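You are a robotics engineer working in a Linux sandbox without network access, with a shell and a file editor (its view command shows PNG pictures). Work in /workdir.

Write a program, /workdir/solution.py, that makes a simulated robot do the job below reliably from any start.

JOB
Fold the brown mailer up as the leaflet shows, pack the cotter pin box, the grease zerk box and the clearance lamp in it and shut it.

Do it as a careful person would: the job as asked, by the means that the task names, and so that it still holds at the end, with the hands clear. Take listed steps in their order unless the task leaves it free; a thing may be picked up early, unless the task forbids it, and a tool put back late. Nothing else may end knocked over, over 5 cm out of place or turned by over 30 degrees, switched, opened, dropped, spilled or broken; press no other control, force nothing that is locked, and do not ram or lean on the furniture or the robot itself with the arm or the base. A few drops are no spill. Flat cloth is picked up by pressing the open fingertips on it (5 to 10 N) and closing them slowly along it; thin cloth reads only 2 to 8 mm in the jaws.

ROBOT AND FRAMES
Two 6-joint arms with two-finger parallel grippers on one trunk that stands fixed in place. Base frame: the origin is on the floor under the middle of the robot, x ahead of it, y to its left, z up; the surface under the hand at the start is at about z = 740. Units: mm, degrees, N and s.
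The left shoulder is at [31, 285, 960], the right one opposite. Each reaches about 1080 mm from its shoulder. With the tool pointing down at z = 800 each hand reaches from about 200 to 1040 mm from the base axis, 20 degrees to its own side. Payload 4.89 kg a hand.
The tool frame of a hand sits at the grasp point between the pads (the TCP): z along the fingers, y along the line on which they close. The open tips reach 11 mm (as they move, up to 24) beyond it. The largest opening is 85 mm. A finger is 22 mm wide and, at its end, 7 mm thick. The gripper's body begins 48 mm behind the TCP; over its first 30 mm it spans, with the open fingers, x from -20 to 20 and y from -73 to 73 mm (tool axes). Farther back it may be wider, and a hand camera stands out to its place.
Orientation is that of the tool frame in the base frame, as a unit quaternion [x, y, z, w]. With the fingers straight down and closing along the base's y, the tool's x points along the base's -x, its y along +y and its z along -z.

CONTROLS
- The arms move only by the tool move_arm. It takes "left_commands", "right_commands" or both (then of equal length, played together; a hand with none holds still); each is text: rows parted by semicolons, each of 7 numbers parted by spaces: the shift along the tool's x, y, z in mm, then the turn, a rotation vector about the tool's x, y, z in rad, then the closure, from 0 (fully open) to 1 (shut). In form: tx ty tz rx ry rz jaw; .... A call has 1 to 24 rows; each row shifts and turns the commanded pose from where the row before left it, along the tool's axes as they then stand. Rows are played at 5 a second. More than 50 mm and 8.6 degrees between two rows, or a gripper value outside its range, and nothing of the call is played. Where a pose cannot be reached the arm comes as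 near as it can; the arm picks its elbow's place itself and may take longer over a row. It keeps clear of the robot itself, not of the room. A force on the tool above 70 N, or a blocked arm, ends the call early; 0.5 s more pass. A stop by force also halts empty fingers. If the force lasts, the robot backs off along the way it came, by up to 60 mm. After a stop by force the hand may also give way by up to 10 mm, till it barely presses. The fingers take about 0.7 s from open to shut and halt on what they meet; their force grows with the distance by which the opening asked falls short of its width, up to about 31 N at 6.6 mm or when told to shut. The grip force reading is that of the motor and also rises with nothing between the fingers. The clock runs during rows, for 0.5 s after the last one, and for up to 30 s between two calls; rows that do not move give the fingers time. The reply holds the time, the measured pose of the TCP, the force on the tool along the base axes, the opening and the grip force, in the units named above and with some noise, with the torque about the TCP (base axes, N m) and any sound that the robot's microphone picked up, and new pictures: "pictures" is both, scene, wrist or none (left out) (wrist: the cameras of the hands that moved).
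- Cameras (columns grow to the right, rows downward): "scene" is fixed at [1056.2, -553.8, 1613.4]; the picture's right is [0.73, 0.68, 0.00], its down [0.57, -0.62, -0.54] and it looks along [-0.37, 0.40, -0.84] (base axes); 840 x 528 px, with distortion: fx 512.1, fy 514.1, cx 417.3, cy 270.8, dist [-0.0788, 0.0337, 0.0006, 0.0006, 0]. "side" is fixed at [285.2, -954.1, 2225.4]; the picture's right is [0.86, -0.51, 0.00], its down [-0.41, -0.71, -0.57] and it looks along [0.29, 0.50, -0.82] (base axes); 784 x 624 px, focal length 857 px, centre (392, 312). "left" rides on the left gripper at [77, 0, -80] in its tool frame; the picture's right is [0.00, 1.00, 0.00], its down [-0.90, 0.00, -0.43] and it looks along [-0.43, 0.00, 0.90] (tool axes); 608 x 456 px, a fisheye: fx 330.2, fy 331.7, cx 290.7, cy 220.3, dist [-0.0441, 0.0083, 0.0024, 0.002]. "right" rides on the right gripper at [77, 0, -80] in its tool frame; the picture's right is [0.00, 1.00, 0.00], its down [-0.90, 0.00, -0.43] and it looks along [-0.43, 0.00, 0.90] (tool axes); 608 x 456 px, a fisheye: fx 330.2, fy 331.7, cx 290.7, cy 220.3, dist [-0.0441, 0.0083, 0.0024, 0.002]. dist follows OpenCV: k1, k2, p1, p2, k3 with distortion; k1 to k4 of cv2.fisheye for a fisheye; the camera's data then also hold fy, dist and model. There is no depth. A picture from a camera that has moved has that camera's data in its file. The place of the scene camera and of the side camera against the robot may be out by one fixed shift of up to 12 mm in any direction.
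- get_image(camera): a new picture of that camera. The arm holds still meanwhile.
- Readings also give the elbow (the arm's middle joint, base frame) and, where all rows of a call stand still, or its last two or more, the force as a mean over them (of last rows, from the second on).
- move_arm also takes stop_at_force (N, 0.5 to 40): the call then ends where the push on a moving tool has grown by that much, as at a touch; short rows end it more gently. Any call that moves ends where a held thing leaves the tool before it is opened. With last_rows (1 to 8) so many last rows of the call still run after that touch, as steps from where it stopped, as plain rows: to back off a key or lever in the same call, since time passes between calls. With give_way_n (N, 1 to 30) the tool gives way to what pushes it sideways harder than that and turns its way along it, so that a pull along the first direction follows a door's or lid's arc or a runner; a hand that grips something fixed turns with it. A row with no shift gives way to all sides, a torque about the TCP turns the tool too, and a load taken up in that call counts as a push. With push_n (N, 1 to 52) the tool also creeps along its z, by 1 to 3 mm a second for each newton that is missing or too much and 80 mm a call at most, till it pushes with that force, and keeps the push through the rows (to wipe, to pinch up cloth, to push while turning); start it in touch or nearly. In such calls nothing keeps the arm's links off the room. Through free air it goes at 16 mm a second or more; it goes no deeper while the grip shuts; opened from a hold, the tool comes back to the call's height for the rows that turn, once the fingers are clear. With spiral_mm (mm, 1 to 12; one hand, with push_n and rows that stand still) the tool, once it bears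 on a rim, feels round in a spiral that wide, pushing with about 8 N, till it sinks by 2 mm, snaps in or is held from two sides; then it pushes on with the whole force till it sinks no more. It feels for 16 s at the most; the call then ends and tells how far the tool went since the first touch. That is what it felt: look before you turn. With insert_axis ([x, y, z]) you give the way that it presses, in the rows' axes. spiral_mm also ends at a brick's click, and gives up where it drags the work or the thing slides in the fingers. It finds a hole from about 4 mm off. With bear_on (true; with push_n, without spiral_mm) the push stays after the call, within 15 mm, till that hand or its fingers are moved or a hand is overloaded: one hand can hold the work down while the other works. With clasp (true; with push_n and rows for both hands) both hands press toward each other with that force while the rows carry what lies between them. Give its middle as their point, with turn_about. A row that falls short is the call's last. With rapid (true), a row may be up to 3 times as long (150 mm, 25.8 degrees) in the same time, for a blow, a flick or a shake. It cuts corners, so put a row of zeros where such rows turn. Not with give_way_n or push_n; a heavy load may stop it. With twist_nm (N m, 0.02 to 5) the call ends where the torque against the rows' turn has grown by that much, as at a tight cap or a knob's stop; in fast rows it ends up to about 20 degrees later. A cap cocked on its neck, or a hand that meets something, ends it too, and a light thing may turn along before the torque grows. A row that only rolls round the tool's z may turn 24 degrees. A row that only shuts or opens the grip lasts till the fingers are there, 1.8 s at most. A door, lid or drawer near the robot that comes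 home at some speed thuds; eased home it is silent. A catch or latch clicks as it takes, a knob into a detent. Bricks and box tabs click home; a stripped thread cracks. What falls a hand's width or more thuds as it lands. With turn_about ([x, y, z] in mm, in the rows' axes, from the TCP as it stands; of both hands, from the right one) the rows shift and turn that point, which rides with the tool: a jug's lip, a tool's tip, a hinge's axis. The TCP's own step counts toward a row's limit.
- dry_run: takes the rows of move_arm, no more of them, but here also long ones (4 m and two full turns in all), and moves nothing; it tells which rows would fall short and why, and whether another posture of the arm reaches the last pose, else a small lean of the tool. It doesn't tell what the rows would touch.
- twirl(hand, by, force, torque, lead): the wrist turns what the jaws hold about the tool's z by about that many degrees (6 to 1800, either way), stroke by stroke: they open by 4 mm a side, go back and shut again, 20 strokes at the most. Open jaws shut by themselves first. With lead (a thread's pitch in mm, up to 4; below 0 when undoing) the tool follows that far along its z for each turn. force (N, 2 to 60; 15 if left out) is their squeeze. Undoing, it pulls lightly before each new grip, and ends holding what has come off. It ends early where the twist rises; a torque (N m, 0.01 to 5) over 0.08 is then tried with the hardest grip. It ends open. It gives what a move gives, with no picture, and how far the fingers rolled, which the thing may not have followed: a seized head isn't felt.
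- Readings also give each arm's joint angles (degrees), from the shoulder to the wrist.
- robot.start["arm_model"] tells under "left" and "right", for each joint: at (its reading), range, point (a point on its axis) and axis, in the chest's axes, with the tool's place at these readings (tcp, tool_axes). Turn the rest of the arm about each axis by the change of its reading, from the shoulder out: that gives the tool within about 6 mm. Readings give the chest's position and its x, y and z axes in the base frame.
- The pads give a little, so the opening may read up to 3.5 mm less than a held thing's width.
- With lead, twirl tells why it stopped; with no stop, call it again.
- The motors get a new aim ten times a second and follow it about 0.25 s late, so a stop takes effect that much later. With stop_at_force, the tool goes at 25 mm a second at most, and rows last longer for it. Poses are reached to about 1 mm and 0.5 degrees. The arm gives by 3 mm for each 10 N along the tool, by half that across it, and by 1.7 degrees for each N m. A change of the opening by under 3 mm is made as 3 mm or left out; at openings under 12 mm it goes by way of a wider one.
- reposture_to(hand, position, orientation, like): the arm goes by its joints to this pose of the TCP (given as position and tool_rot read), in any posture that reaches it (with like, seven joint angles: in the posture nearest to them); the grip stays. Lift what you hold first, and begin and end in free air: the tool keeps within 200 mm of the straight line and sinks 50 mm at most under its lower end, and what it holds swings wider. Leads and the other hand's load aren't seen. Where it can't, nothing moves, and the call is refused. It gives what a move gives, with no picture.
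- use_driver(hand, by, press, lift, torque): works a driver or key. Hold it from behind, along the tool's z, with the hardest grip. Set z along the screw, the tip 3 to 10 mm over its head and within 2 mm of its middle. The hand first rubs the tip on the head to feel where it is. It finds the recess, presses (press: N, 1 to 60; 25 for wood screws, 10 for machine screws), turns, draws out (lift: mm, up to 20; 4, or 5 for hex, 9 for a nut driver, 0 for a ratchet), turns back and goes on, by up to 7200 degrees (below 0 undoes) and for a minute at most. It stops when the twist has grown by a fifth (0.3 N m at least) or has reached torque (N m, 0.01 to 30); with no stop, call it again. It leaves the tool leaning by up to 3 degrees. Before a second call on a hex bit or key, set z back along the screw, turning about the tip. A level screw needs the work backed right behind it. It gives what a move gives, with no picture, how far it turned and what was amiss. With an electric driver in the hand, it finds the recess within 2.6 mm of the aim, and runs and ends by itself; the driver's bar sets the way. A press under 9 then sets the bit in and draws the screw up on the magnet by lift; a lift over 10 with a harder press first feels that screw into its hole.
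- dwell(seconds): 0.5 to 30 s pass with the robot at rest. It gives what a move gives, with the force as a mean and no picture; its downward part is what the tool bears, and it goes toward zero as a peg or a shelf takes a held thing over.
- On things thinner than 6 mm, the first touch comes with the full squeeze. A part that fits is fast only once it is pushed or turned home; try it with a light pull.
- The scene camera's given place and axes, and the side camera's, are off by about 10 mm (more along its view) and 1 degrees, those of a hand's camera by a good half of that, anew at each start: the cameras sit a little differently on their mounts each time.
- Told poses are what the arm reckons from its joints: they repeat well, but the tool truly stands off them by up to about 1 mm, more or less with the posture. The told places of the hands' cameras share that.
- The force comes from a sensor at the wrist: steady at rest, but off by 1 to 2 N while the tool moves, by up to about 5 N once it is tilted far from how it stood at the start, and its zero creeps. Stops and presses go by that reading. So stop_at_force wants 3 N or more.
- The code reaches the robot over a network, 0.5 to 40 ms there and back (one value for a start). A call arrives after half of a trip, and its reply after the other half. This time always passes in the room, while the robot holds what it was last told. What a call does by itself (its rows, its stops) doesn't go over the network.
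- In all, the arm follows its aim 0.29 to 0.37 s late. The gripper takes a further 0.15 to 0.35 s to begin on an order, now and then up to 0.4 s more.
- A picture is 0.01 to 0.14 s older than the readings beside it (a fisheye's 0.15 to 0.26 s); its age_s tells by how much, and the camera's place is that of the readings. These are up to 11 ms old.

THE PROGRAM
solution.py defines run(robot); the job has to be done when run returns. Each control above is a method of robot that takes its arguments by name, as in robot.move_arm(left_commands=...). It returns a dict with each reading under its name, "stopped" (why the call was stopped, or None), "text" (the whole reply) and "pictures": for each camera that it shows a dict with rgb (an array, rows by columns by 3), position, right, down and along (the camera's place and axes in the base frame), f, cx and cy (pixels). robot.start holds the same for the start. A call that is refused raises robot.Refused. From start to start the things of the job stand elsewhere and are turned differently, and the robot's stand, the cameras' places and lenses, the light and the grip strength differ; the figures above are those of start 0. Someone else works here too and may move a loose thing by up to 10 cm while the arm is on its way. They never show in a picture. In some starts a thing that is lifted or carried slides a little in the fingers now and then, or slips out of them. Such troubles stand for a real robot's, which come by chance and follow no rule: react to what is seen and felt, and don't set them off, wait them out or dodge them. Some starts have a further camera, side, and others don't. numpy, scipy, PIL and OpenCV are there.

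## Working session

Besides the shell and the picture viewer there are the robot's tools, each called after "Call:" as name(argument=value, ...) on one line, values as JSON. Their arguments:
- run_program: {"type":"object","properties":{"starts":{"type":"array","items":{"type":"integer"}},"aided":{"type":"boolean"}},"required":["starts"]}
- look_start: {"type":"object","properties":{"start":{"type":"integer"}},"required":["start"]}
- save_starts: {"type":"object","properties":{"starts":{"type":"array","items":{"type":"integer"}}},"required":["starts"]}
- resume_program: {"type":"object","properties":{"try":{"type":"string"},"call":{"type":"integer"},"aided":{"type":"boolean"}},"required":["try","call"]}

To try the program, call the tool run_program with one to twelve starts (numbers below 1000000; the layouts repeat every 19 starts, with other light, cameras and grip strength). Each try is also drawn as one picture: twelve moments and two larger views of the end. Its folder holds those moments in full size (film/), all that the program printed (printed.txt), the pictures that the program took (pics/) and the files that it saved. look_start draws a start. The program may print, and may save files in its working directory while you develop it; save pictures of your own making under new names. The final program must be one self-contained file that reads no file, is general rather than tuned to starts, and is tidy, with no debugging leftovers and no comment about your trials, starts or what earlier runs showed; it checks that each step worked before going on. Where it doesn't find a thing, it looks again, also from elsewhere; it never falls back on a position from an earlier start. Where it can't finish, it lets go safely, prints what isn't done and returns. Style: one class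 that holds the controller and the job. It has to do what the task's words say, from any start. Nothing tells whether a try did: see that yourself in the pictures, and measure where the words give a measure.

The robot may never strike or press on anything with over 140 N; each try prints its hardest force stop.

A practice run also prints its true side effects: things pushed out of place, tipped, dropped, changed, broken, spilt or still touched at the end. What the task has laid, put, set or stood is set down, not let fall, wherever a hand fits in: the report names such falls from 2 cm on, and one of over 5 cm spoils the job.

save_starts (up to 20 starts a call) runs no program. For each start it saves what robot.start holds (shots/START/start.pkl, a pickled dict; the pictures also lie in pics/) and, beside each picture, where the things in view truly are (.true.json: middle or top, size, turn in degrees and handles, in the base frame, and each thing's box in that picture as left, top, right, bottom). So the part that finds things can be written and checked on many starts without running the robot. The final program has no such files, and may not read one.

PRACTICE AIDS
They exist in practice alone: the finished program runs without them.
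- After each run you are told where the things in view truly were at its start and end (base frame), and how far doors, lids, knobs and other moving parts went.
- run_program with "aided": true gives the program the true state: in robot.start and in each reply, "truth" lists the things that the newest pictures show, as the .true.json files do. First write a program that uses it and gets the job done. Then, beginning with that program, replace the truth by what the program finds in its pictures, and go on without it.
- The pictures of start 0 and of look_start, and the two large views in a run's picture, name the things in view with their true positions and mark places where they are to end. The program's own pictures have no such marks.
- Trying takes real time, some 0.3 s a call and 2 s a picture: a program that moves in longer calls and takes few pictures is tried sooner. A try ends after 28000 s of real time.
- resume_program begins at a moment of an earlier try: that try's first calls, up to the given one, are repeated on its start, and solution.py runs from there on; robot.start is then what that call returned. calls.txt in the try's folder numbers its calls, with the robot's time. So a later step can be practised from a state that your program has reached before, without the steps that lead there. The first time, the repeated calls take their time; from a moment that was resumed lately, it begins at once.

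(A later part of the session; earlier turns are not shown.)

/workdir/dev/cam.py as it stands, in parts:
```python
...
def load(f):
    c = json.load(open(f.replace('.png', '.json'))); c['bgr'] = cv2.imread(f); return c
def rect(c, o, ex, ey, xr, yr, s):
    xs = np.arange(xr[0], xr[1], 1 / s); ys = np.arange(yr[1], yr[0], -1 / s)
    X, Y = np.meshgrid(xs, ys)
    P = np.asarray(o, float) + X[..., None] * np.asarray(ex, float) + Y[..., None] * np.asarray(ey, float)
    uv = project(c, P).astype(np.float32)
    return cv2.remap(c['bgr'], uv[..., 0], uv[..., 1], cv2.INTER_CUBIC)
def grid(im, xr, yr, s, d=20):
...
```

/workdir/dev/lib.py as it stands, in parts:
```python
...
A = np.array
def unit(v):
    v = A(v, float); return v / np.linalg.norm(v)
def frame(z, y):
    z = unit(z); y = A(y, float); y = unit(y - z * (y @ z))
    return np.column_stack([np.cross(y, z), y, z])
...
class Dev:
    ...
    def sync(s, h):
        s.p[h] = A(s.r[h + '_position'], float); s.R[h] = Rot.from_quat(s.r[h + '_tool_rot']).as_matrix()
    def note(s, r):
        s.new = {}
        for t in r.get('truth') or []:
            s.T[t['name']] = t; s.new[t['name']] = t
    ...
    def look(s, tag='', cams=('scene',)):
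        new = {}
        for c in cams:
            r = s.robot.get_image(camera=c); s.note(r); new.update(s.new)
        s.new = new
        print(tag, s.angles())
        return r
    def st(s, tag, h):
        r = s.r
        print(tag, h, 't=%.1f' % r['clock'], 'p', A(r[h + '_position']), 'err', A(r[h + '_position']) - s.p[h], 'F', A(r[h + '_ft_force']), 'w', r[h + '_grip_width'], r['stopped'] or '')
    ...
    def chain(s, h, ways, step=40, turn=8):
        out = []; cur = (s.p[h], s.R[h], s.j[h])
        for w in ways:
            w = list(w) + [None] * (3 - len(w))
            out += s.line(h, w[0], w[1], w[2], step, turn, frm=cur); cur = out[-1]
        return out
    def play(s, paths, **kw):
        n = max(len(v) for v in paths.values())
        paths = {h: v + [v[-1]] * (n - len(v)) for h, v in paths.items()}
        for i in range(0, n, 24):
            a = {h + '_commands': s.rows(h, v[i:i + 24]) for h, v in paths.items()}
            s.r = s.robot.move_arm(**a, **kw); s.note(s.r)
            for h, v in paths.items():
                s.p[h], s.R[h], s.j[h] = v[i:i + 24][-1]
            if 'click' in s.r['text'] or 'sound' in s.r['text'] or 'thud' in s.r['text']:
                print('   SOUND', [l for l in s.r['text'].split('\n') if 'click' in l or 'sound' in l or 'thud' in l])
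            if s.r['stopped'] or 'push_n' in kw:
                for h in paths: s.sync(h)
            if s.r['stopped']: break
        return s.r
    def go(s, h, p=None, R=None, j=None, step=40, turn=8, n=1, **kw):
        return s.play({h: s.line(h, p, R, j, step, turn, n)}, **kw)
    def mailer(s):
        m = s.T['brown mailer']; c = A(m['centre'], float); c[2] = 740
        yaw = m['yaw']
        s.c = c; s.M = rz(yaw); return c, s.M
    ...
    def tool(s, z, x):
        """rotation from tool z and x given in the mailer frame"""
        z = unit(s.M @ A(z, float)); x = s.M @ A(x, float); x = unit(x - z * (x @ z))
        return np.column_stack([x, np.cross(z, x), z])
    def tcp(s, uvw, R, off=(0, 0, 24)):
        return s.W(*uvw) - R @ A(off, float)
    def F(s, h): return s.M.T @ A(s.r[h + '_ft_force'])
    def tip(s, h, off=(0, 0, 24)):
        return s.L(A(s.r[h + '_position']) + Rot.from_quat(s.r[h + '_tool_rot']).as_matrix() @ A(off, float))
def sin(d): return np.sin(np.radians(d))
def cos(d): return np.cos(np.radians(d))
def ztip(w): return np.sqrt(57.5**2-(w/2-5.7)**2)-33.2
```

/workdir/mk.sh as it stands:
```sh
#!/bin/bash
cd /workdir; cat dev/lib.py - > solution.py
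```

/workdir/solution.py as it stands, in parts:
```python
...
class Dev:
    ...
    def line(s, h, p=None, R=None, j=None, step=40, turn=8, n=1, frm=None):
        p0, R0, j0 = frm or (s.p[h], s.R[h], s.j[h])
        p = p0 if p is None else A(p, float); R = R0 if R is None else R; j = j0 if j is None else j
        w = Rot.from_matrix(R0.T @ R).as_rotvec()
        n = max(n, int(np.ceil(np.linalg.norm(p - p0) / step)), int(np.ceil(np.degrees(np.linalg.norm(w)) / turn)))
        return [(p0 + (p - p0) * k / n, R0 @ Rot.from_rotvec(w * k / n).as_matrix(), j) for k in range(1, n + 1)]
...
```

```bash
cd /workdir; cat > last.sh <<'E'
#!/bin/bash
ls -d /workdir/runs/* | sort | tail -1
E
chmod +x last.sh; cut -c1-90 $(./last.sh)/printed.txt | head -12
```

```text
yback 0 [  20.5 -133.7   -0.2] [ 0.2 -9.8 39.9]
  edge [  20.6 -126.4   -0. ] [-0.6 -5.9  0.5] [-0.1 -6.9 39.2]
  0 [  20.7 -126.3    4.2] [ 1.8 -6.3 -1. ] None F=3 B=0 lfe=0 rfe=0 lbe=0 rbe=0 lo=0 lt=0
  1 [  20.3 -125.2   13.6] [ 0.9 -4.8 -2.5] None F=10 B=0 lfe=0 rfe=0 lbe=0 rbe=0 lo=0 lt=
  released F=0 B=0 lfe=0 rfe=0 lbe=0 rbe=0 lo=0 lt=0 li=-0 ro=0 LID=-0 | [647.0, -113.0, 7
yback 20 [  20.  -130.9    3.9] [-0.1 -6.3 39.5]
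  edge [  19.6 -125.1    4. ] [-0.5 -0.9 -1. ] [-0.  -6.1 39.2]
  0 [  20.  -118.2    9.1] [-0.9 -0.2 -1.4] None F=0 B=0 lfe=0 rfe=0 lbe=0 rbe=0 lo=0 lt=0
  1 [  19.8 -108.2   19.4] [-0.5 -0.6 -1.4] None F=0 B=0 lfe=0 rfe=0 lbe=0 rbe=0 lo=0 lt=0
  released F=0 B=0 lfe=0 rfe=0 lbe=0 rbe=0 lo=0 lt=0 li=-0 ro=0 LID=-0 | [647.0, -113.0, 7
pad 10 [  20.5 -133.4    0.9] [ 0.2 -6.  39.6]
  edge [  19.8 -126.5    1. ] [-0.9 -7.2 -0.9] [ 0.1 -5.  38.6]
```

```bash
cd /workdir; ./mk.sh <<'E'
def run(robot):
    d = Dev(robot); d.mailer()
    RL = d.tool([sin(30),0,-cos(30)],[-1,0,0]); oL=(11,0,11)
    H=(-50,5); U=20
    d.go('left', d.tcp((*H,40),RL,oL), RL, 0.)
    d.go('left', d.tcp((*H,10),RL,oL)); d.go('left', d.tcp((*H,-5),RL,oL), step=2, stop_at_force=4)
    d.go('left', n=6, push_n=40, bear_on=True, insert_axis=list(RL.T@A([0,0,-1.])))
    RR=d.tool([0,0,-1],[1,0,0]); o=(0,-5,24)
    def rep(tag):
        d.look(''); 
    def rep(tag):
        r=robot.get_image(camera='scene'); d.note(r); print(tag, d.tip('right',o), d.F('right'), d.T['brown mailer front wall']['now'], d.T['brown mailer']['tilt'], d.r['stopped'] or '')
    d.go('right', d.tcp((U,-140,30),RR,o), RR, 1)
    d.go('right', d.tcp((U,-134,10),RR,o)); d.go('right', d.tcp((U,-134,-8),RR,o), step=2, stop_at_force=3)
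    z0 = d.tip('right',o)[2]
    d.go('right', d.tcp((U,-134,z0+0.4),RR,o), n=2)
    ax=list(RR.T@d.M@A([0,1.,0]))
    d.go('right', n=6, push_n=10, insert_axis=ax); rep('edge')
    for k in range(4):
        d.go('right', d.p['right']+[0,0,9], step=1.5, push_n=10, insert_axis=ax); rep(k)
    U=55
    d.play({'right': d.chain('right',[(d.tcp((20,-142,30),RR,o),),(d.tcp((U,-142,3),RR,o),)])}); rep('released')
    def arc(a): 
        return d.tcp((U,-63.5-73*cos(a),max(3,73*sin(a)-16)),RR,o) if a<=90 else d.tcp((U,-63.5-57*cos(a),57*sin(a)),RR,o)
    a0=10
    for a in (30,45,10,60,20,90,45,105,60,120,70,135,80):
        d.play({'right': [(arc(x),RR,1.) for x in np.linspace(a0,a,7)[1:]]+[(arc(a),RR,1.)]*3}); a0=a
        rep(a)
    robot.dwell(seconds=30); rep('30s')
E
```

```text
(no output)
```

Call:
run_program(starts=[12], aided=true)

```text
start 12: the program ran to its end; ended at 90 s after 48 calls; force stops 0; side effects: order box is still touched; picture: runs/009_start12/film.png
truly, at the start (base frame, mm): brown mailer middle [646.0, -113.0, 741.0], turned -104.0 degrees; cotter pin box middle [819.0, 194.0, 748.0], turned 29.0 degrees; brown mailer inside top [650.0, -114.0, 743.0], turned -104.0 degrees; grease zerk box middle [777.0, 350.0, 748.0], turned -176.0 degrees; clearance lamp middle [792.0, -350.0, 748.0], turned -95.0 degrees; brown mailer right inner wall middle [596.0, -321.0, 741.0], turned to 0.0 degrees (shut 90.0, open 0.0); brown mailer right wall top middle [605.0, -283.0, 741.0], turned to 0.0 degrees (shut 90.0, open 0.0); brown mailer right front ear middle [529.0, -208.0, 741.0], turned to -0.0 degrees (shut 90.0, open 0.0); brown mailer right outer wall middle [614.0, -244.0, 741.0], turned to -0.0 degrees (shut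 90.0, open 0.0); brown mailer right back ear middle [707.0, -251.0, 741.0], turned to 0.0 degrees (shut 90.0, open 0.0); brown mailer front wall middle [556.0, -91.0, 741.0], turned to -0.0 degrees (shut 90.0, open 0.0); brown mailer back wall middle [737.0, -135.0, 741.0], turned to -0.0 degrees (shut 90.0, open 0.0); brown mailer right lid wing middle [798.0, -267.0, 741.0], turned to 0.0 degrees (shut 90.0, open 0.0); brown mailer left inner wall middle [697.0, 95.0, 741.0], turned to 0.0 degrees (shut 90.0, open 0.0); brown mailer lid middle [825.0, -157.0, 741.0], turned to -0.0 degrees (shut 90.0, open 0.0); brown mailer left front ear middle [585.0, 25.0, 741.0], turned to -0.0 degrees (shut 90.0, open 0.0)
truly, at the end (base frame, mm): brown mailer middle [648.0, -113.0, 741.0], turned -103.0 degrees; cotter pin box middle [819.0, 194.0, 748.0], turned 29.0 degrees; brown mailer inside top [652.0, -114.0, 743.0], turned -103.0 degrees; grease zerk box middle [777.0, 350.0, 748.0], turned -176.0 degrees; clearance lamp middle [792.0, -350.0, 748.0], turned -95.0 degrees; brown mailer left outer wall middle [679.0, 18.0, 742.0], turned to 0.0 degrees (shut 90.0, open 0.0); brown mailer front wall middle [558.0, -92.0, 743.0], turned to 2.2 degrees (shut 90.0, open 0.0); brown mailer back wall middle [738.0, -135.0, 741.0], turned to 0.0 degrees (shut 90.0, open 0.0); brown mailer right front ear middle [531.0, -209.0, 743.0], turned to 0.0 degrees (shut 90.0, open 0.0); brown mailer left back ear middle [765.0, -18.0, 742.0], turned to 0.0 degrees (shut 90.0, open 0.0); brown mailer left front ear middle [587.0, 25.0, 743.0], turned to 0.0 degrees (shut 90.0, open 0.0); brown mailer left wall top middle [688.0, 57.0, 742.0], turned to -0.0 degrees (shut 90.0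, open 0.0); brown mailer right outer wall middle [616.0, -244.0, 742.0], turned to 0.0 degrees (shut 90.0, open 0.0); brown mailer right wall top middle [607.0, -283.0, 742.0], turned to -0.0 degrees (shut 90.0, open 0.0); brown mailer left inner wall middle [697.0, 95.0, 742.0], turned to -0.0 degrees (shut 90.0, open 0.0); brown mailer lid middle [827.0, -156.0, 741.0], turned to -0.0 degrees (shut 90.0, open 0.0)
truly, parts that move: brown mailer right inner wall turns from 90 (shut) to 0 (open) degrees: 0 at the start, 0 to 0 on the way, 0 at the end; brown mailer right wall top turns from 90 (shut) to 0 (open) degrees: 0 at the start, 0 to 0 on the way, -0 at the end; brown mailer right front ear turns from 90 (shut) to 0 (open) degrees: -0 at the start, -0 to -0 on the way, 0 at the end; brown mailer right outer wall turns from 90 (shut) to 0 (open) degrees: -0 at the start, -0 to -0 on the way, 0 at the end; brown mailer right back ear turns from 90 (shut) to 0 (open) degrees: 0 at the start, 0 to 0 on the way, 0 at the end; brown mailer front wall turns from 90 (shut) to 0 (open) degrees: -0 at the start, -0 to 13 on the way, 2.2 at the end; brown mailer back wall turns from 90 (shut) to 0 (open) degrees: -0 at the start, -0 to -0 on the way, 0 at the end; brown mailer right lid wing turns from 90 (shut) to 0 (open) degrees: 0 at the start, 0 to 0 on the way, 0 at the end
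edge [  20.3 -128.2   -0.2] [ 1.9 -8.4  1.2] 0.0 0 
0 [  20.5 -127.5    7.6] [ 1.8 -8.7 -1.5] 6.1 0 
1 [  20.5 -125.9   16.3] [ 1.3 -8.6 -2.6] 13.0 0 
2 [  19.6 -120.6   27.4] [-0.1  0.2 -0.3] 2.2 0 
3 [  20.2 -104.5   36.2] [ 0.1 -0.2 -0.5] 2.2 0 
released [  54.2 -141.5    3.4] [-0.1 -0.   0.4] 2.2 0 
30 [  54.9 -126.    20.3] [-0.2 -0.3 -0.8] 2.2 0 
45 [  54.6 -114.3   35.4] [ 0.2 -0.9 -0.6] 2.2 0 
10 [  54.9 -134.6    2.6] [0.  0.  0.1] 2.2 0 
60 [ 54.5 -99.6  46.9] [ 0.  -0.9 -0.8] 2.2 0 
20 [  54.7 -131.3    8.7] [-0.6  0.2  0.3] 2.2 0 
90 [ 54.1 -62.7  56.9] [ 0.4 -0.6 -0.3] 2.2 0 
45 [  54.4 -113.8   35.5] [0.1 0.2 0.3] 2.2 0 
105 [ 54.6 -47.9  55.3] [-0.1 -0.5 -0.2] 2.2 0 
60 [ 54.6 -99.2  47.1] [ 0.   0.4 -0.1] 2.2 0 
120 [ 54.7 -34.2  49.1] [ 0.3 -0.8 -0.1] 2.2 0 
70 [ 54.8 -87.6  52.3] [-0.   0.1 -0.4] 2.2 0 
135 [ 54.8 -22.8  40.4] [-0.2 -0.5 -0.3] 2.2 0 
80 [ 55.1 -75.1  55.3] [-0.2  0.1 -0.6] 2.2 0 
30s [ 55.1 -75.1  55.3] [-0.2  0.1 -0.6] 2.2 0
```

```bash
cd /workdir; ./mk.sh <<'E'
def run(robot):
    d = Dev(robot); d.mailer()
    RL = d.tool([sin(30),0,-cos(30)],[-1,0,0]); oL=(11,0,11)
    H=(-50,5); U=25
    d.go('left', d.tcp((*H,40),RL,oL), RL, 0.)
    d.go('left', d.tcp((*H,10),RL,oL)); d.go('left', d.tcp((*H,-5),RL,oL), step=2, stop_at_force=4)
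    d.go('left', n=6, push_n=45, bear_on=True, insert_axis=list(RL.T@A([0,0,-1.])))
    RR=d.tool([0,sin(7),-cos(7)],[1,0,0]); o=(0,22.5,ztip(45))
    def rep(tag):
        r=robot.get_image(camera='scene'); d.note(r); print(tag, d.tip('right',o), d.F('right'), d.r['right_grip_width'], d.T['brown mailer front wall']['now'], d.T['brown mailer']['tilt'], d.r['stopped'] or '')
    d.go('right', d.tcp((U,-140,30),RR,o), RR, 1-45/85)
    d.go('right', d.tcp((U,-134,10),RR,o)); d.go('right', d.tcp((U,-134,-8),RR,o), step=2, stop_at_force=3)
    z0 = d.tip('right',o)[2]
    d.go('right', d.tcp((U,-134,z0+0.3),RR,o), n=2)
    ax=list(RR.T@d.M@A([0,1.,0]))
    d.go('right', n=6, push_n=14, insert_axis=ax); rep('edge')
    for k in range(4):
        d.go('right', d.p['right']+[0,0,10], step=1.5, push_n=14 if k<2 else 10, insert_axis=ax); rep(k)
    U=55
    d.go('right', d.p['right']+d.M@[0,-28,-12]); rep('released')
    if d.T['brown mailer front wall']['now']<8: return
    RR=d.tool([0,0,-1],[1,0,0]); o=(0,-5,24)
    d.play({'right': d.chain('right',[(d.tcp((20,-145,70),RR,o),RR,1.),(d.tcp((U,-145,70),RR,o),),(d.tcp((U,-145,3),RR,o),)])}); rep('released')
    def arc(a): 
        return d.tcp((U,-63.5-73*cos(a),max(3,73*sin(a)-16)),RR,o) if a<=90 else d.tcp((U,-63.5-57*cos(a),57*sin(a)),RR,o)
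    a0=10
    for a in (30,45,10,60,20,90,45,105,60,120,70,135,80):
        d.play({'right': [(arc(x),RR,1.) for x in np.linspace(a0,a,7)[1:]]+[(arc(a),RR,1.)]*3}); a0=a
        rep(a)
    robot.dwell(seconds=30); rep('30s')
E
```

```text
(no output)
```

Call:
run_program(starts=[12], aided=true)

```text
start 12: the program ran to its end; ended at 27 s after 20 calls; force stops 0; side effects: order box is still touched; picture: runs/010_start12/film.png
truly, at the start (base frame, mm): brown mailer middle [646.0, -113.0, 741.0], turned -104.0 degrees; cotter pin box middle [819.0, 194.0, 748.0], turned 29.0 degrees; brown mailer inside top [650.0, -114.0, 743.0], turned -104.0 degrees; grease zerk box middle [777.0, 350.0, 748.0], turned -176.0 degrees; clearance lamp middle [792.0, -350.0, 748.0], turned -95.0 degrees; brown mailer right inner wall middle [596.0, -321.0, 741.0], turned to 0.0 degrees (shut 90.0, open 0.0); brown mailer right wall top middle [605.0, -283.0, 741.0], turned to 0.0 degrees (shut 90.0, open 0.0); brown mailer right front ear middle [529.0, -208.0, 741.0], turned to -0.0 degrees (shut 90.0, open 0.0); brown mailer right outer wall middle [614.0, -244.0, 741.0], turned to -0.0 degrees (shut 90.0, open 0.0); brown mailer right back ear middle [707.0, -251.0, 741.0], turned to 0.0 degrees (shut 90.0, open 0.0); brown mailer front wall middle [556.0, -91.0, 741.0], turned to -0.0 degrees (shut 90.0, open 0.0); brown mailer back wall middle [737.0, -135.0, 741.0], turned to -0.0 degrees (shut 90.0, open 0.0); brown mailer right lid wing middle [798.0, -267.0, 741.0], turned to 0.0 degrees (shut 90.0, open 0.0); brown mailer left inner wall middle [697.0, 95.0, 741.0], turned to 0.0 degrees (shut 90.0, open 0.0); brown mailer lid middle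 [825.0, -157.0, 741.0], turned to -0.0 degrees (shut 90.0, open 0.0); brown mailer left front ear middle [585.0, 25.0, 741.0], turned to -0.0 degrees (shut 90.0, open 0.0)
truly, at the end (base frame, mm): brown mailer middle [648.0, -113.0, 741.0], turned -103.0 degrees; cotter pin box middle [819.0, 194.0, 748.0], turned 29.0 degrees; brown mailer inside top [652.0, -114.0, 743.0], turned -103.0 degrees; grease zerk box middle [777.0, 350.0, 748.0], turned -176.0 degrees; clearance lamp middle [792.0, -350.0, 748.0], turned -95.0 degrees; brown mailer front wall middle [558.0, -92.0, 744.0], turned to 3.9 degrees (shut 90.0, open 0.0); brown mailer left outer wall middle [679.0, 18.0, 742.0], turned to 0.0 degrees (shut 90.0, open 0.0); brown mailer back wall middle [739.0, -134.0, 742.0], turned to 0.0 degrees (shut 90.0, open 0.0); brown mailer right front ear middle [532.0, -209.0, 744.0], turned to 0.0 degrees (shut 90.0, open 0.0); brown mailer left back ear middle [765.0, -17.0, 742.0], turned to 0.0 degrees (shut 90.0, open 0.0); brown mailer left front ear middle [586.0, 25.0, 744.0], turned to 0.0 degrees (shut 90.0, open 0.0); brown mailer left wall top middle [688.0, 57.0, 742.0], turned to 0.0 degrees (shut 90.0, open 0.0); brown mailer right outer wall middle [618.0, -245.0, 742.0], turned to 0.1 degrees (shut 90.0, open 0.0); brown mailer left inner wall middle [697.0, 95.0, 742.0], turned to 0.0 degrees (shut 90.0, open 0.0); brown mailer lid middle [828.0, -155.0, 742.0], turned to -0.0 degrees (shut 90.0, open 0.0); brown mailer right back ear middle [711.0, -251.0, 742.0], turned to 0.0 degrees (shut 90.0, open 0.0)
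truly, parts that move: brown mailer right inner wall turns from 90 (shut) to 0 (open) degrees: 0 at the start, 0 to 0 on the way, 0 at the end; brown mailer right wall top turns from 90 (shut) to 0 (open) degrees: 0 at the start, 0 to 0 on the way, -0 at the end; brown mailer right front ear turns from 90 (shut) to 0 (open) degrees: -0 at the start, -0 to -0 on the way, 0 at the end; brown mailer right outer wall turns from 90 (shut) to 0 (open) degrees: -0 at the start, -0 to 0.1 on the way, 0.1 at the end; brown mailer right back ear turns from 90 (shut) to 0 (open) degrees: 0 at the start, 0 to 0 on the way, 0 at the end; brown mailer front wall turns from 90 (shut) to 0 (open) degrees: -0 at the start, -0 to 14.9 on the way, 3.9 at the end; brown mailer back wall turns from 90 (shut) to 0 (open) degrees: -0 at the start, -0 to -0 on the way, 0 at the end; brown mailer right lid wing turns from 90 (shut) to 0 (open) degrees: 0 at the start, 0 to 0 on the way, 0 at the end
edge [  25.3 -125.1    0.6] [  3.1 -12.4  -0.2] 46.7 0.2 0 
0 [  25.5 -124.3    9.4] [  2.7 -11.9  -1.3] 46.7 7.1 0 
1 [  25.5 -122.2   19.2] [  2.6 -11.   -2.4] 46.7 14.9 0 
2 [  24.2 -116.7   30.1] [-0.1 -0.1 -0.9] 45.2 3.9 0 
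3 [ 25.1 -97.7  39.8] [-0.3 -0.9 -0.5] 45.2 3.9 0 
released [  24.8 -126.1   28.2] [ 0.  -0.1 -0.5] 45.2 3.9 0
```

```bash
cd /workdir; python3 - <<'E'
s=open('solution.py').read()
a=s.index("    d.go('right', n=6, push_n=14"); b=s.index("    U=55")
s=s[:a]+"""    d.play({'right': d.line('right', n=7)+d.line('right', d.p['right']+[0,0,36], n=17)}, push_n=12, insert_axis=ax); rep('lift')
"""+s[b:]
open('solution.py','w').write(s)
E
```

```text
(no output)
```

Call:
run_program(starts=[12], aided=true)

```text
start 12: the program ran to its end; ended at 22 s after 12 calls; force stops 0; side effects: order box is still touched; picture: runs/011_start12/film.png
truly, at the start (base frame, mm): brown mailer middle [646.0, -113.0, 741.0], turned -104.0 degrees; cotter pin box middle [819.0, 194.0, 748.0], turned 29.0 degrees; brown mailer inside top [650.0, -114.0, 743.0], turned -104.0 degrees; grease zerk box middle [777.0, 350.0, 748.0], turned -176.0 degrees; clearance lamp middle [792.0, -350.0, 748.0], turned -95.0 degrees; brown mailer right inner wall middle [596.0, -321.0, 741.0], turned to 0.0 degrees (shut 90.0, open 0.0); brown mailer right wall top middle [605.0, -283.0, 741.0], turned to 0.0 degrees (shut 90.0, open 0.0); brown mailer right front ear middle [529.0, -208.0, 741.0], turned to -0.0 degrees (shut 90.0, open 0.0); brown mailer right outer wall middle [614.0, -244.0, 741.0], turned to -0.0 degrees (shut 90.0, open 0.0); brown mailer right back ear middle [707.0, -251.0, 741.0], turned to 0.0 degrees (shut 90.0, open 0.0); brown mailer front wall middle [556.0, -91.0, 741.0], turned to -0.0 degrees (shut 90.0, open 0.0); brown mailer back wall middle [737.0, -135.0, 741.0], turned to -0.0 degrees (shut 90.0, open 0.0); brown mailer right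 lid wing middle [798.0, -267.0, 741.0], turned to 0.0 degrees (shut 90.0, open 0.0); brown mailer left inner wall middle [697.0, 95.0, 741.0], turned to 0.0 degrees (shut 90.0, open 0.0); brown mailer lid middle [825.0, -157.0, 741.0], turned to -0.0 degrees (shut 90.0, open 0.0); brown mailer left front ear middle [585.0, 25.0, 741.0], turned to -0.0 degrees (shut 90.0, open 0.0)
truly, at the end (base frame, mm): brown mailer middle [648.0, -113.0, 741.0], turned -103.0 degrees; cotter pin box middle [819.0, 194.0, 748.0], turned 29.0 degrees; brown mailer inside top [652.0, -114.0, 743.0], turned -103.0 degrees; grease zerk box middle [777.0, 350.0, 748.0], turned -176.0 degrees; clearance lamp middle [792.0, -350.0, 748.0], turned -95.0 degrees; brown mailer front wall middle [558.0, -92.0, 744.0], turned to 3.6 degrees (shut 90.0, open 0.0); brown mailer left outer wall middle [679.0, 18.0, 742.0], turned to 0.0 degrees (shut 90.0, open 0.0); brown mailer back wall middle [739.0, -134.0, 742.0], turned to 0.0 degrees (shut 90.0, open 0.0); brown mailer right front ear middle [531.0, -209.0, 744.0], turned to 0.0 degrees (shut 90.0, open 0.0); brown mailer left back ear middle [765.0, -17.0, 742.0], turned to 0.0 degrees (shut 90.0, open 0.0); brown mailer left front ear middle [586.0, 25.0, 744.0], turned to 0.0 degrees (shut 90.0, open 0.0); brown mailer left wall top middle [688.0, 57.0, 742.0], turned to 0.0 degrees (shut 90.0, open 0.0); brown mailer left inner wall middle [697.0, 95.0, 742.0], turned to 0.0 degrees (shut 90.0, open 0.0); brown mailer right outer wall middle [617.0, -244.0, 742.0], turned to 0.0 degrees (shut 90.0, open 0.0); brown mailer lid middle [827.0, -155.0, 742.0], turned to -0.0 degrees (shut 90.0, open 0.0); brown mailer right back ear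 middle [709.0, -251.0, 742.0], turned to 0.0 degrees (shut 90.0, open 0.0)
truly, parts that move: brown mailer right inner wall turns from 90 (shut) to 0 (open) degrees: 0 at the start, 0 to 0 on the way, 0 at the end; brown mailer right wall top turns from 90 (shut) to 0 (open) degrees: 0 at the start, 0 to 0 on the way, 0 at the end; brown mailer right front ear turns from 90 (shut) to 0 (open) degrees: -0 at the start, -0 to -0 on the way, 0 at the end; brown mailer right outer wall turns from 90 (shut) to 0 (open) degrees: -0 at the start, -0 to -0 on the way, 0 at the end; brown mailer right back ear turns from 90 (shut) to 0 (open) degrees: 0 at the start, 0 to 0 on the way, 0 at the end; brown mailer front wall turns from 90 (shut) to 0 (open) degrees: -0 at the start, -0 to 3.6 on the way, 3.6 at the end; brown mailer back wall turns from 90 (shut) to 0 (open) degrees: -0 at the start, -0 to -0 on the way, 0 at the end; brown mailer right lid wing turns from 90 (shut) to 0 (open) degrees: 0 at the start, 0 to 0 on the way, 0 at the end
lift [  24.6 -112.6   36.4] [-0.3 -0.6 -0.9] 45.2 3.6 0 
released [  24.8 -139.9   24.4] [-0.1  0.3 -0.3] 45.2 3.6 0
```

```bash
cd /workdir; python3 -c "
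import sys; sys.path.insert(0,'dev')
from cam import *
ims=[]
xr=(-750,750); yr=(400,1350); s=.36
for i in (0,1,3,4,5,6,7,8,11,12,14,15):
    c=load(f'shots/{i}/pics/000_side.png')
    im=rect(c,[0,0,740],[0,-1,0],[1,0,0],xr,yr,s); im=grid(im,xr,yr,s,100); cv2.putText(im,str(i),(40,45),0,1,(0,0,255),2); ims.append(im)
cv2.imwrite('v/a.png',np.vstack([np.hstack(ims[r*3:r*3+3]) for r in range(4)]))"
```

```text
(no output)
```

View /workdir/v/a.png

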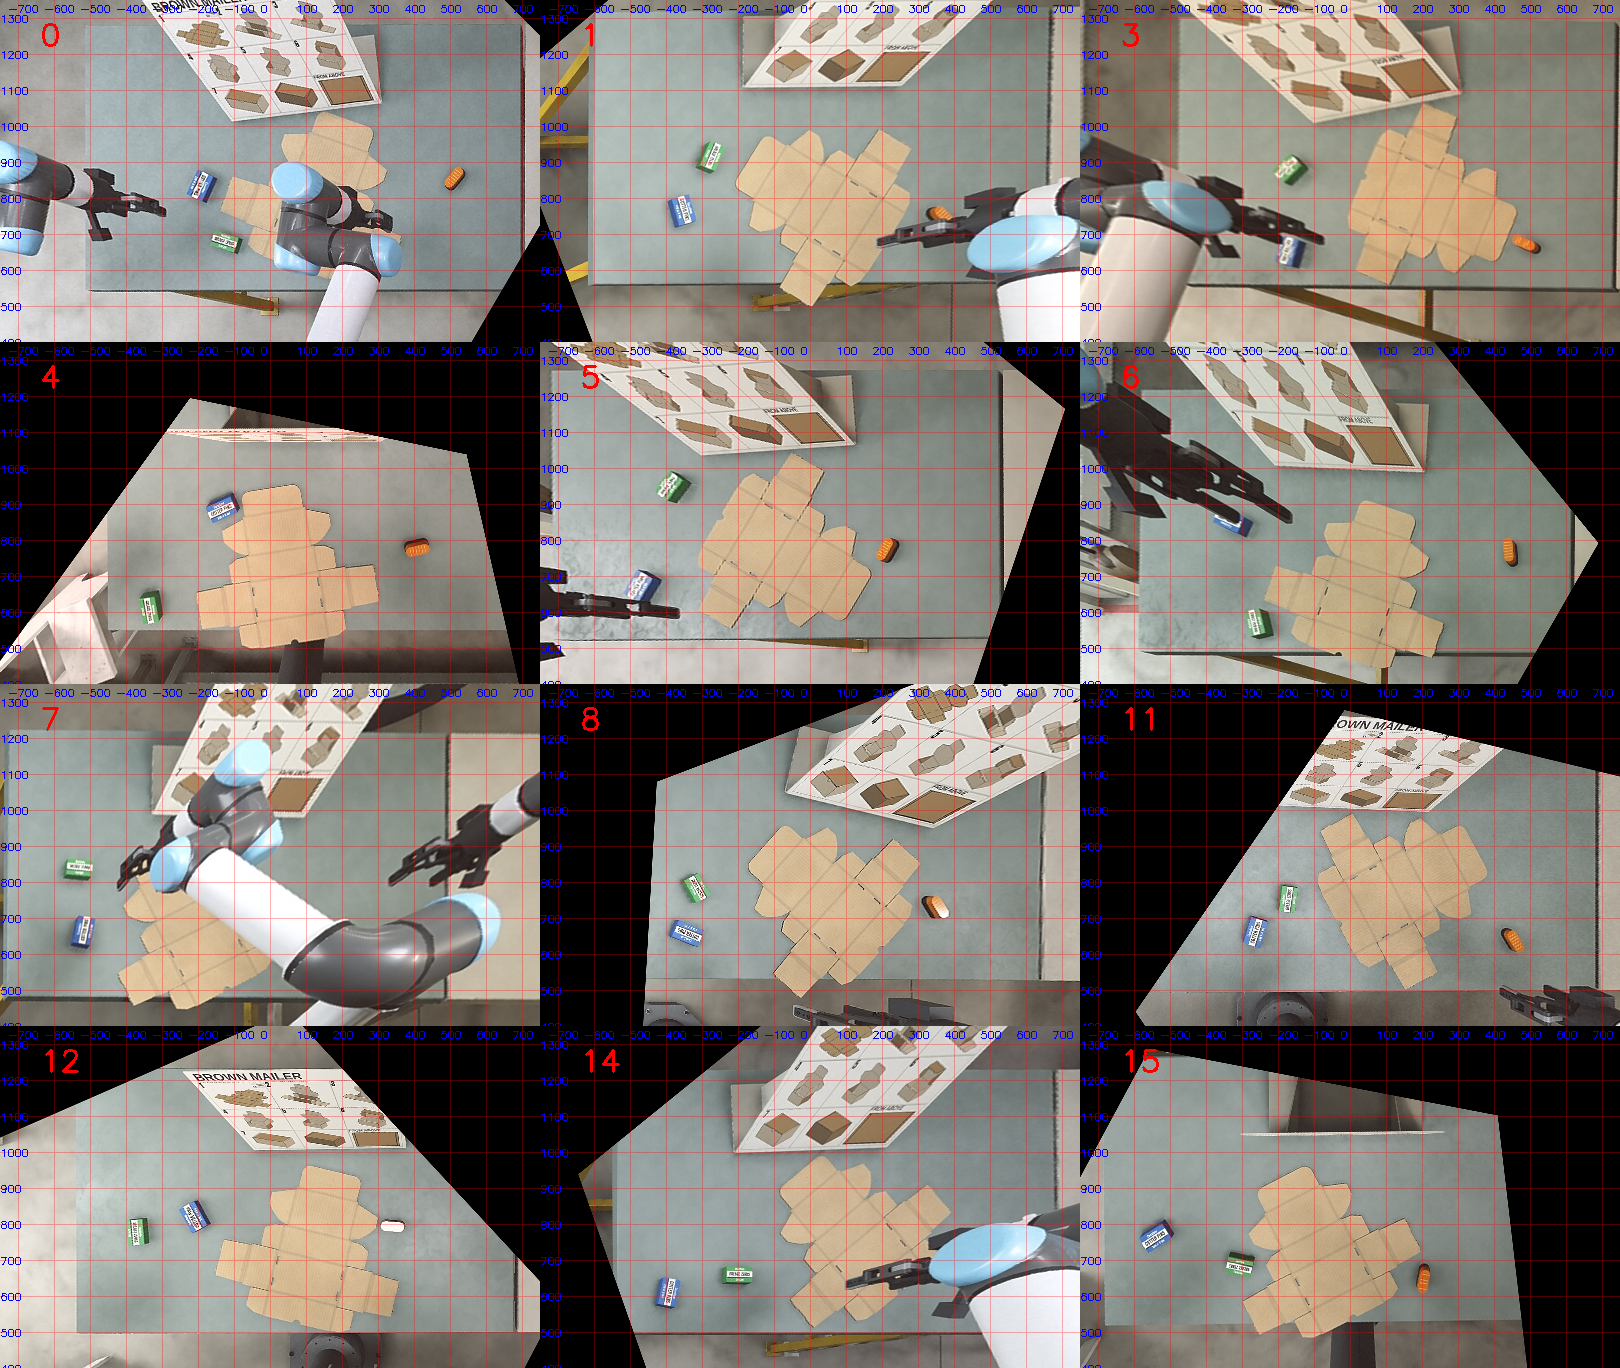

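```bash
cd /workdir; cat >> dev/lib.py <<'E'
DOWN = A([0,0,-1.])
def lean(du=0, dv=0):
    """tool z for a hand whose body leans du degrees toward +u and dv toward +v"""
    return unit([-np.tan(np.radians(du)), -np.tan(np.radians(dv)), -1])
def hold(d, h, uv, R, o, w, n=35):
    d.go(h, d.tcp((*uv,15),R,o), R, 1-w/85); 
    if np.linalg.norm(A(d.r[h+'_position'])-d.p[h])>3: d.st('SHORT',h)
    d.go(h, d.tcp((*uv,-5),R,o), step=2, stop_at_force=4)
    d.go(h, n=6, push_n=n, bear_on=True, insert_axis=list(R.T@DOWN))
def rep(d, tag, h, o=(0,0,24), cams=('scene',)):
    d.look('%s %s F%s %s'%(tag, d.tip(h,o), d.F(h), (d.r['stopped'] or '')[:60]), cams)
E
./mk.sh <<'E'
def run(robot):
    d = Dev(robot); d.mailer()
    R=d.tool(DOWN,[0,-1,0]); o=(0,0,11)
    d.play({'left': d.line('left', d.tcp((0,0,40),R,o), R, 0.), 'right': d.line('right', [480,-330,900], j=1.)})
    d.go('left', d.tcp((0,0,12),R,o)); d.go('left', d.tcp((0,0,-5),R,o), step=2, stop_at_force=4)
    d.play({'left': d.line('left', n=4)+d.line('left', [590,-60,d.p['left'][2]], frame(DOWN,[0,1,0]), step=10, turn=2)+[]}, push_n=12); d.st('slid','left')
    d.go('left', d.p['left']+[0,0,30]); d.look('slid'); d.mailer()
    R=d.tool(DOWN,[0,-1,0])
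    hold(d,'left',(-40,0),R,o,85)
    U=55
    def pose(a):
        t=np.interp(a,[0,60,90,135],[45,35,30,20]); R=d.tool(lean(15,-t),[0,-1,0])
        r=np.interp(a,[0,70,100],[72,72,62]); s=np.interp(a,[0,40,70,100],[15,15,12,0])
        return d.tcp((U,-56.5-r*cos(a)-1.5*sin(a),1.5+r*sin(a)-1.5*cos(a)),R,(-11,0,24-s)),R,1.
    p,R,_=pose(-8)
    d.play({'right': d.chain('right',[(p+d.M@[0,-50,60],R,1.),(p+d.M@[0,-50,0],),(p,)])}); rep(d,'under','right'); d.st('','right')
    a0=-8
    for a in (15,30,5,60,30,90,60,105,75,120,90):
        d.play({'right': [pose(x) for x in np.linspace(a0,a,9)[1:]]+[pose(a)]*3}); a0=a
        rep(d,a,'right')
    robot.dwell(seconds=30); rep(d,'30s','right')
E
```

```text
(no output)
```

Call:
run_program(starts=[12], aided=true)

```text
start 12: the program ran to its end; ended at 83 s after 35 calls; force stops 0; side effects: order box is still touched; picture: runs/012_start12/film.png
truly, at the start (base frame, mm): brown mailer middle [646.0, -113.0, 741.0], turned -104.0 degrees; cotter pin box middle [819.0, 194.0, 748.0], turned 29.0 degrees; brown mailer inside top [650.0, -114.0, 743.0], turned -104.0 degrees; grease zerk box middle [777.0, 350.0, 748.0], turned -176.0 degrees; clearance lamp middle [792.0, -350.0, 748.0], turned -95.0 degrees; brown mailer right inner wall middle [596.0, -321.0, 741.0], turned to 0.0 degrees (shut 90.0, open 0.0); brown mailer right wall top middle [605.0, -283.0, 741.0], turned to 0.0 degrees (shut 90.0, open 0.0); brown mailer right front ear middle [529.0, -208.0, 741.0], turned to -0.0 degrees (shut 90.0, open 0.0); brown mailer right outer wall middle [614.0, -244.0, 741.0], turned to -0.0 degrees (shut 90.0, open 0.0); brown mailer right back ear middle [707.0, -251.0, 741.0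], turned to 0.0 degrees (shut 90.0, open 0.0); brown mailer front wall middle [556.0, -91.0, 741.0], turned to -0.0 degrees (shut 90.0, open 0.0); brown mailer back wall middle [737.0, -135.0, 741.0], turned to -0.0 degrees (shut 90.0, open 0.0); brown mailer right lid wing middle [798.0, -267.0, 741.0], turned to 0.0 degrees (shut 90.0, open 0.0); brown mailer left inner wall middle [697.0, 95.0, 741.0], turned to 0.0 degrees (shut 90.0, open 0.0); brown mailer lid middle [825.0, -157.0, 741.0], turned to -0.0 degrees (shut 90.0, open 0.0); brown mailer left front ear middle [585.0, 25.0, 741.0], turned to -0.0 degrees (shut 90.0, open 0.0)
truly, at the end (base frame, mm): brown mailer middle [600.0, -70.0, 741.0], turned -98.0 degrees; cotter pin box middle [819.0, 194.0, 748.0], turned 29.0 degrees; brown mailer inside top [604.0, -71.0, 743.0], turned -98.0 degrees; grease zerk box middle [777.0, 350.0, 748.0], turned -176.0 degrees; clearance lamp middle [792.0, -350.0, 748.0], turned -95.0 degrees; brown mailer left outer wall middle [620.0, 63.0, 741.0], turned to 0.0 degrees (shut 90.0, open 0.0); brown mailer front wall middle [509.0, -57.0, 742.0], turned to 0.1 degrees (shut 90.0, open 0.0); brown mailer back wall middle [693.0, -84.0, 741.0], turned to 0.0 degrees (shut 90.0, open 0.0); brown mailer left back ear middle [709.0, 35.0, 742.0], turned to 0.0 degrees (shut 90.0, open 0.0); brown mailer left front ear middle [527.0, 62.0, 742.0], turned to 0.0 degrees (shut 90.0, open 0.0); brown mailer right front ear middle [492.0, -176.0, 742.0], turned to 0.0 degrees (shut 90.0, open 0.0); brown mailer left wall top middle [626.0, 103.0, 742.0], turned to -0.0 degrees (shut 90.0, open 0.0); brown mailer left inner wall middle [632.0, 141.0, 741.0], turned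 to 0.0 degrees (shut 90.0, open 0.0); brown mailer right outer wall middle [581.0, -204.0, 741.0], turned to -0.0 degrees (shut 90.0, open 0.0); brown mailer right back ear middle [674.0, -203.0, 742.0], turned to 0.1 degrees (shut 90.0, open 0.0); brown mailer lid middle [783.0, -97.0, 741.0], turned to -0.0 degrees (shut 90.0, open 0.0)
truly, parts that move: brown mailer right inner wall turns from 90 (shut) to 0 (open) degrees: 0 at the start, 0 to 0 on the way, -0 at the end; brown mailer right wall top turns from 90 (shut) to 0 (open) degrees: 0 at the start, 0 to 0 on the way, 0 at the end; brown mailer right front ear turns from 90 (shut) to 0 (open) degrees: -0 at the start, -0 to -0 on the way, 0 at the end; brown mailer right outer wall turns from 90 (shut) to 0 (open) degrees: -0 at the start, -0 to -0 on the way, -0 at the end; brown mailer right back ear turns from 90 (shut) to 0 (open) degrees: 0 at the start, 0 to 0.1 on the way, 0.1 at the end; brown mailer front wall turns from 90 (shut) to 0 (open) degrees: -0 at the start, -0 to 0.1 on the way, 0.1 at the end; brown mailer back wall turns from 90 (shut) to 0 (open) degrees: -0 at the start, -0 to -0 on the way, 0 at the end; brown mailer right lid wing turns from 90 (shut) to 0 (open) degrees: 0 at the start, 0 to 0 on the way, 0 at the end
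slid left t=10.1 p [591.9 -61.4 752.9] err [0. 0. 0.] F [ 3.6 -3.5 10.2] w 86.5 
slid F=0 B=-0 lfe=0 rfe=0 lbe=0 rbe=0 lo=0 lt=-0 ro=0 rt=-0 ri=-0 | [600.0, -70.0, 742.0] yaw -98.0 tilt 0
under [  50.5 -176.     2.2] F[-1.7 -0.  -1.4]  F=0 B=0 lfe=0 rfe=0 lbe=0 rbe=0 lo=0 lt=-0 li=0 ro=0 LID=-0 | [600.0, -70.0, 741.0] yaw -98.0 tilt 0
 right t=19.5 p [401.5 -97.6 758.9] err [-50.5   6.8  30. ] F [ 0.2  1.7 -1.4] w 0.0 
15 [  50.7 -176.    30.6] F[-1.6  0.1 -2.2]  F=0 B=0 lfe=0 rfe=0 lbe=0 rbe=0 lo=0 lt=-0 li=0 ro=0 LID=-0 | [600.0, -70.0, 741.0] yaw -98.0 tilt 0
30 [  50.6 -169.3   47.6] F[-1.5 -0.  -2.1]  F=0 B=0 lfe=0 rfe=0 lbe=0 rbe=0 lo=0 lt=-0 li=0 ro=0 LID=-0 | [600.0, -70.0, 741.0] yaw -98.0 tilt 0
5 [  50.6 -176.4   18. ] F[-1.9  0.3 -1.4]  F=0 B=0 lfe=0 rfe=0 lbe=0 rbe=0 lo=0 lt=-0 li=0 ro=0 LID=-0 | [600.0, -70.0, 741.0] yaw -98.0 tilt 0
60 [  51.1 -145.9   76.6] F[-1.1 -0.1 -1.7]  F=0 B=0 lfe=0 rfe=0 lbe=0 rbe=0 lo=0 lt=-0 li=0 ro=0 LID=-0 | [600.0, -70.0, 741.0] yaw -98.0 tilt 0
30 [  50.6 -168.8   48.3] F[-1.6  0.2 -1.6]  F=0 B=0 lfe=0 rfe=0 lbe=0 rbe=0 lo=0 lt=-0 li=0 ro=0 LID=-0 | [600.0, -70.0, 741.0] yaw -98.0 tilt 0
90 [  53.1 -115.3   88.4] F[-1.  -0.1 -1.9]  F=0 B=0 lfe=0 rfe=0 lbe=0 rbe=0 lo=0 lt=-0 li=0 ro=0 LID=-0 | [600.0, -70.0, 741.0] yaw -98.0 tilt 0
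60 [  51.2 -145.4   76.9] F[-1.4  0.6 -1.5]  F=0 B=0 lfe=0 rfe=0 lbe=0 rbe=0 lo=0 lt=-0 li=0 ro=0 LID=-0 | [600.0, -70.0, 741.0] yaw -98.0 tilt 0
105 [  54.2 -101.7   86.7] F[-0.9 -0.3 -1.2]  F=0 B=0 lfe=0 rfe=0 lbe=0 rbe=0 lo=0 lt=-0 li=0 ro=0 LID=-0 | [600.0, -70.0, 741.0] yaw -98.0 tilt 0
75 [  51.6 -130.1   85.2] F[-1.   0.7 -1.4]  F=0 B=0 lfe=0 rfe=0 lbe=0 rbe=0 lo=0 lt=-0 li=0 ro=0 LID=-0 | [600.0, -70.0, 741.0] yaw -98.0 tilt 0
120 [ 54.2 -86.8  81.7] F[-1.2 -0.4 -1. ]  F=0 B=0 lfe=0 rfe=0 lbe=0 rbe=0 lo=0 lt=-0 li=0 ro=0 rt=0 | [600.0, -70.0, 741.0] yaw -98.0 tilt 0
90 [  53.  -115.9   88.4] F[-1.   0.7 -1.6]  F=0 B=0 lfe=0 rfe=0 lbe=0 rbe=0 lo=0 lt=-0 li=0 ro=0 LID=-0 | [600.0, -70.0, 741.0] yaw -98.0 tilt 0
30s [  53.  -115.9   88.4] F[-1.   0.7 -1.6]  F=0 B=0 lfe=0 rfe=0 lbe=0 rbe=0 lo=0 lt=-0 li=0 ro=-0 LID=-0 | [600.0, -70.0, 741.0] yaw -98.0 tilt 0
```

```bash
cd /workdir; sed -n 1,14p runs/012_start12/calls.txt | tr '\n' ';'; python3 - <<'E'
s=open('dev/lib.py').read()
old=s[s.index("            if 'click' in s.r['text']"):s.index("        return s.r\n    def go")]
new='''            extra = s.r['text'].split('chest axes')[1].split('\\n')[1:]
            extra = [l[:260] for l in extra if l.strip() and 'changed by as much' not in l]
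            if extra: print('   >>', extra)
            for h in paths:
                e = np.linalg.norm(A(s.r[h + '_position']) - s.p[h])
                if s.r['stopped'] or 'push_n' in kw or (extra and e > 3): s.sync(h)
                elif e > 5: print('   off', h, e)
            if s.r['stopped']: break
'''
open('dev/lib.py','w').write(s.replace(old,new))
E
./mk.sh <<'E'
def run(robot):
    d = Dev(robot); print(robot.start['text'][-1500:]); print(robot.start.keys())
E
```

```text
1 4.0 s move_arm;2 4.9 s move_arm;3 7.0 s move_arm;4 10.1 s move_arm;5 10.9 s move_arm;6 10.9 s get_image;7 12.9 s move_arm;8 15.1 s move_arm;9 17.0 s move_arm;10 19.5 s move_arm;11 19.5 s get_image;12 22.4 s move_arm;13 22.4 s get_image;14 26.2 s move_arm;
```

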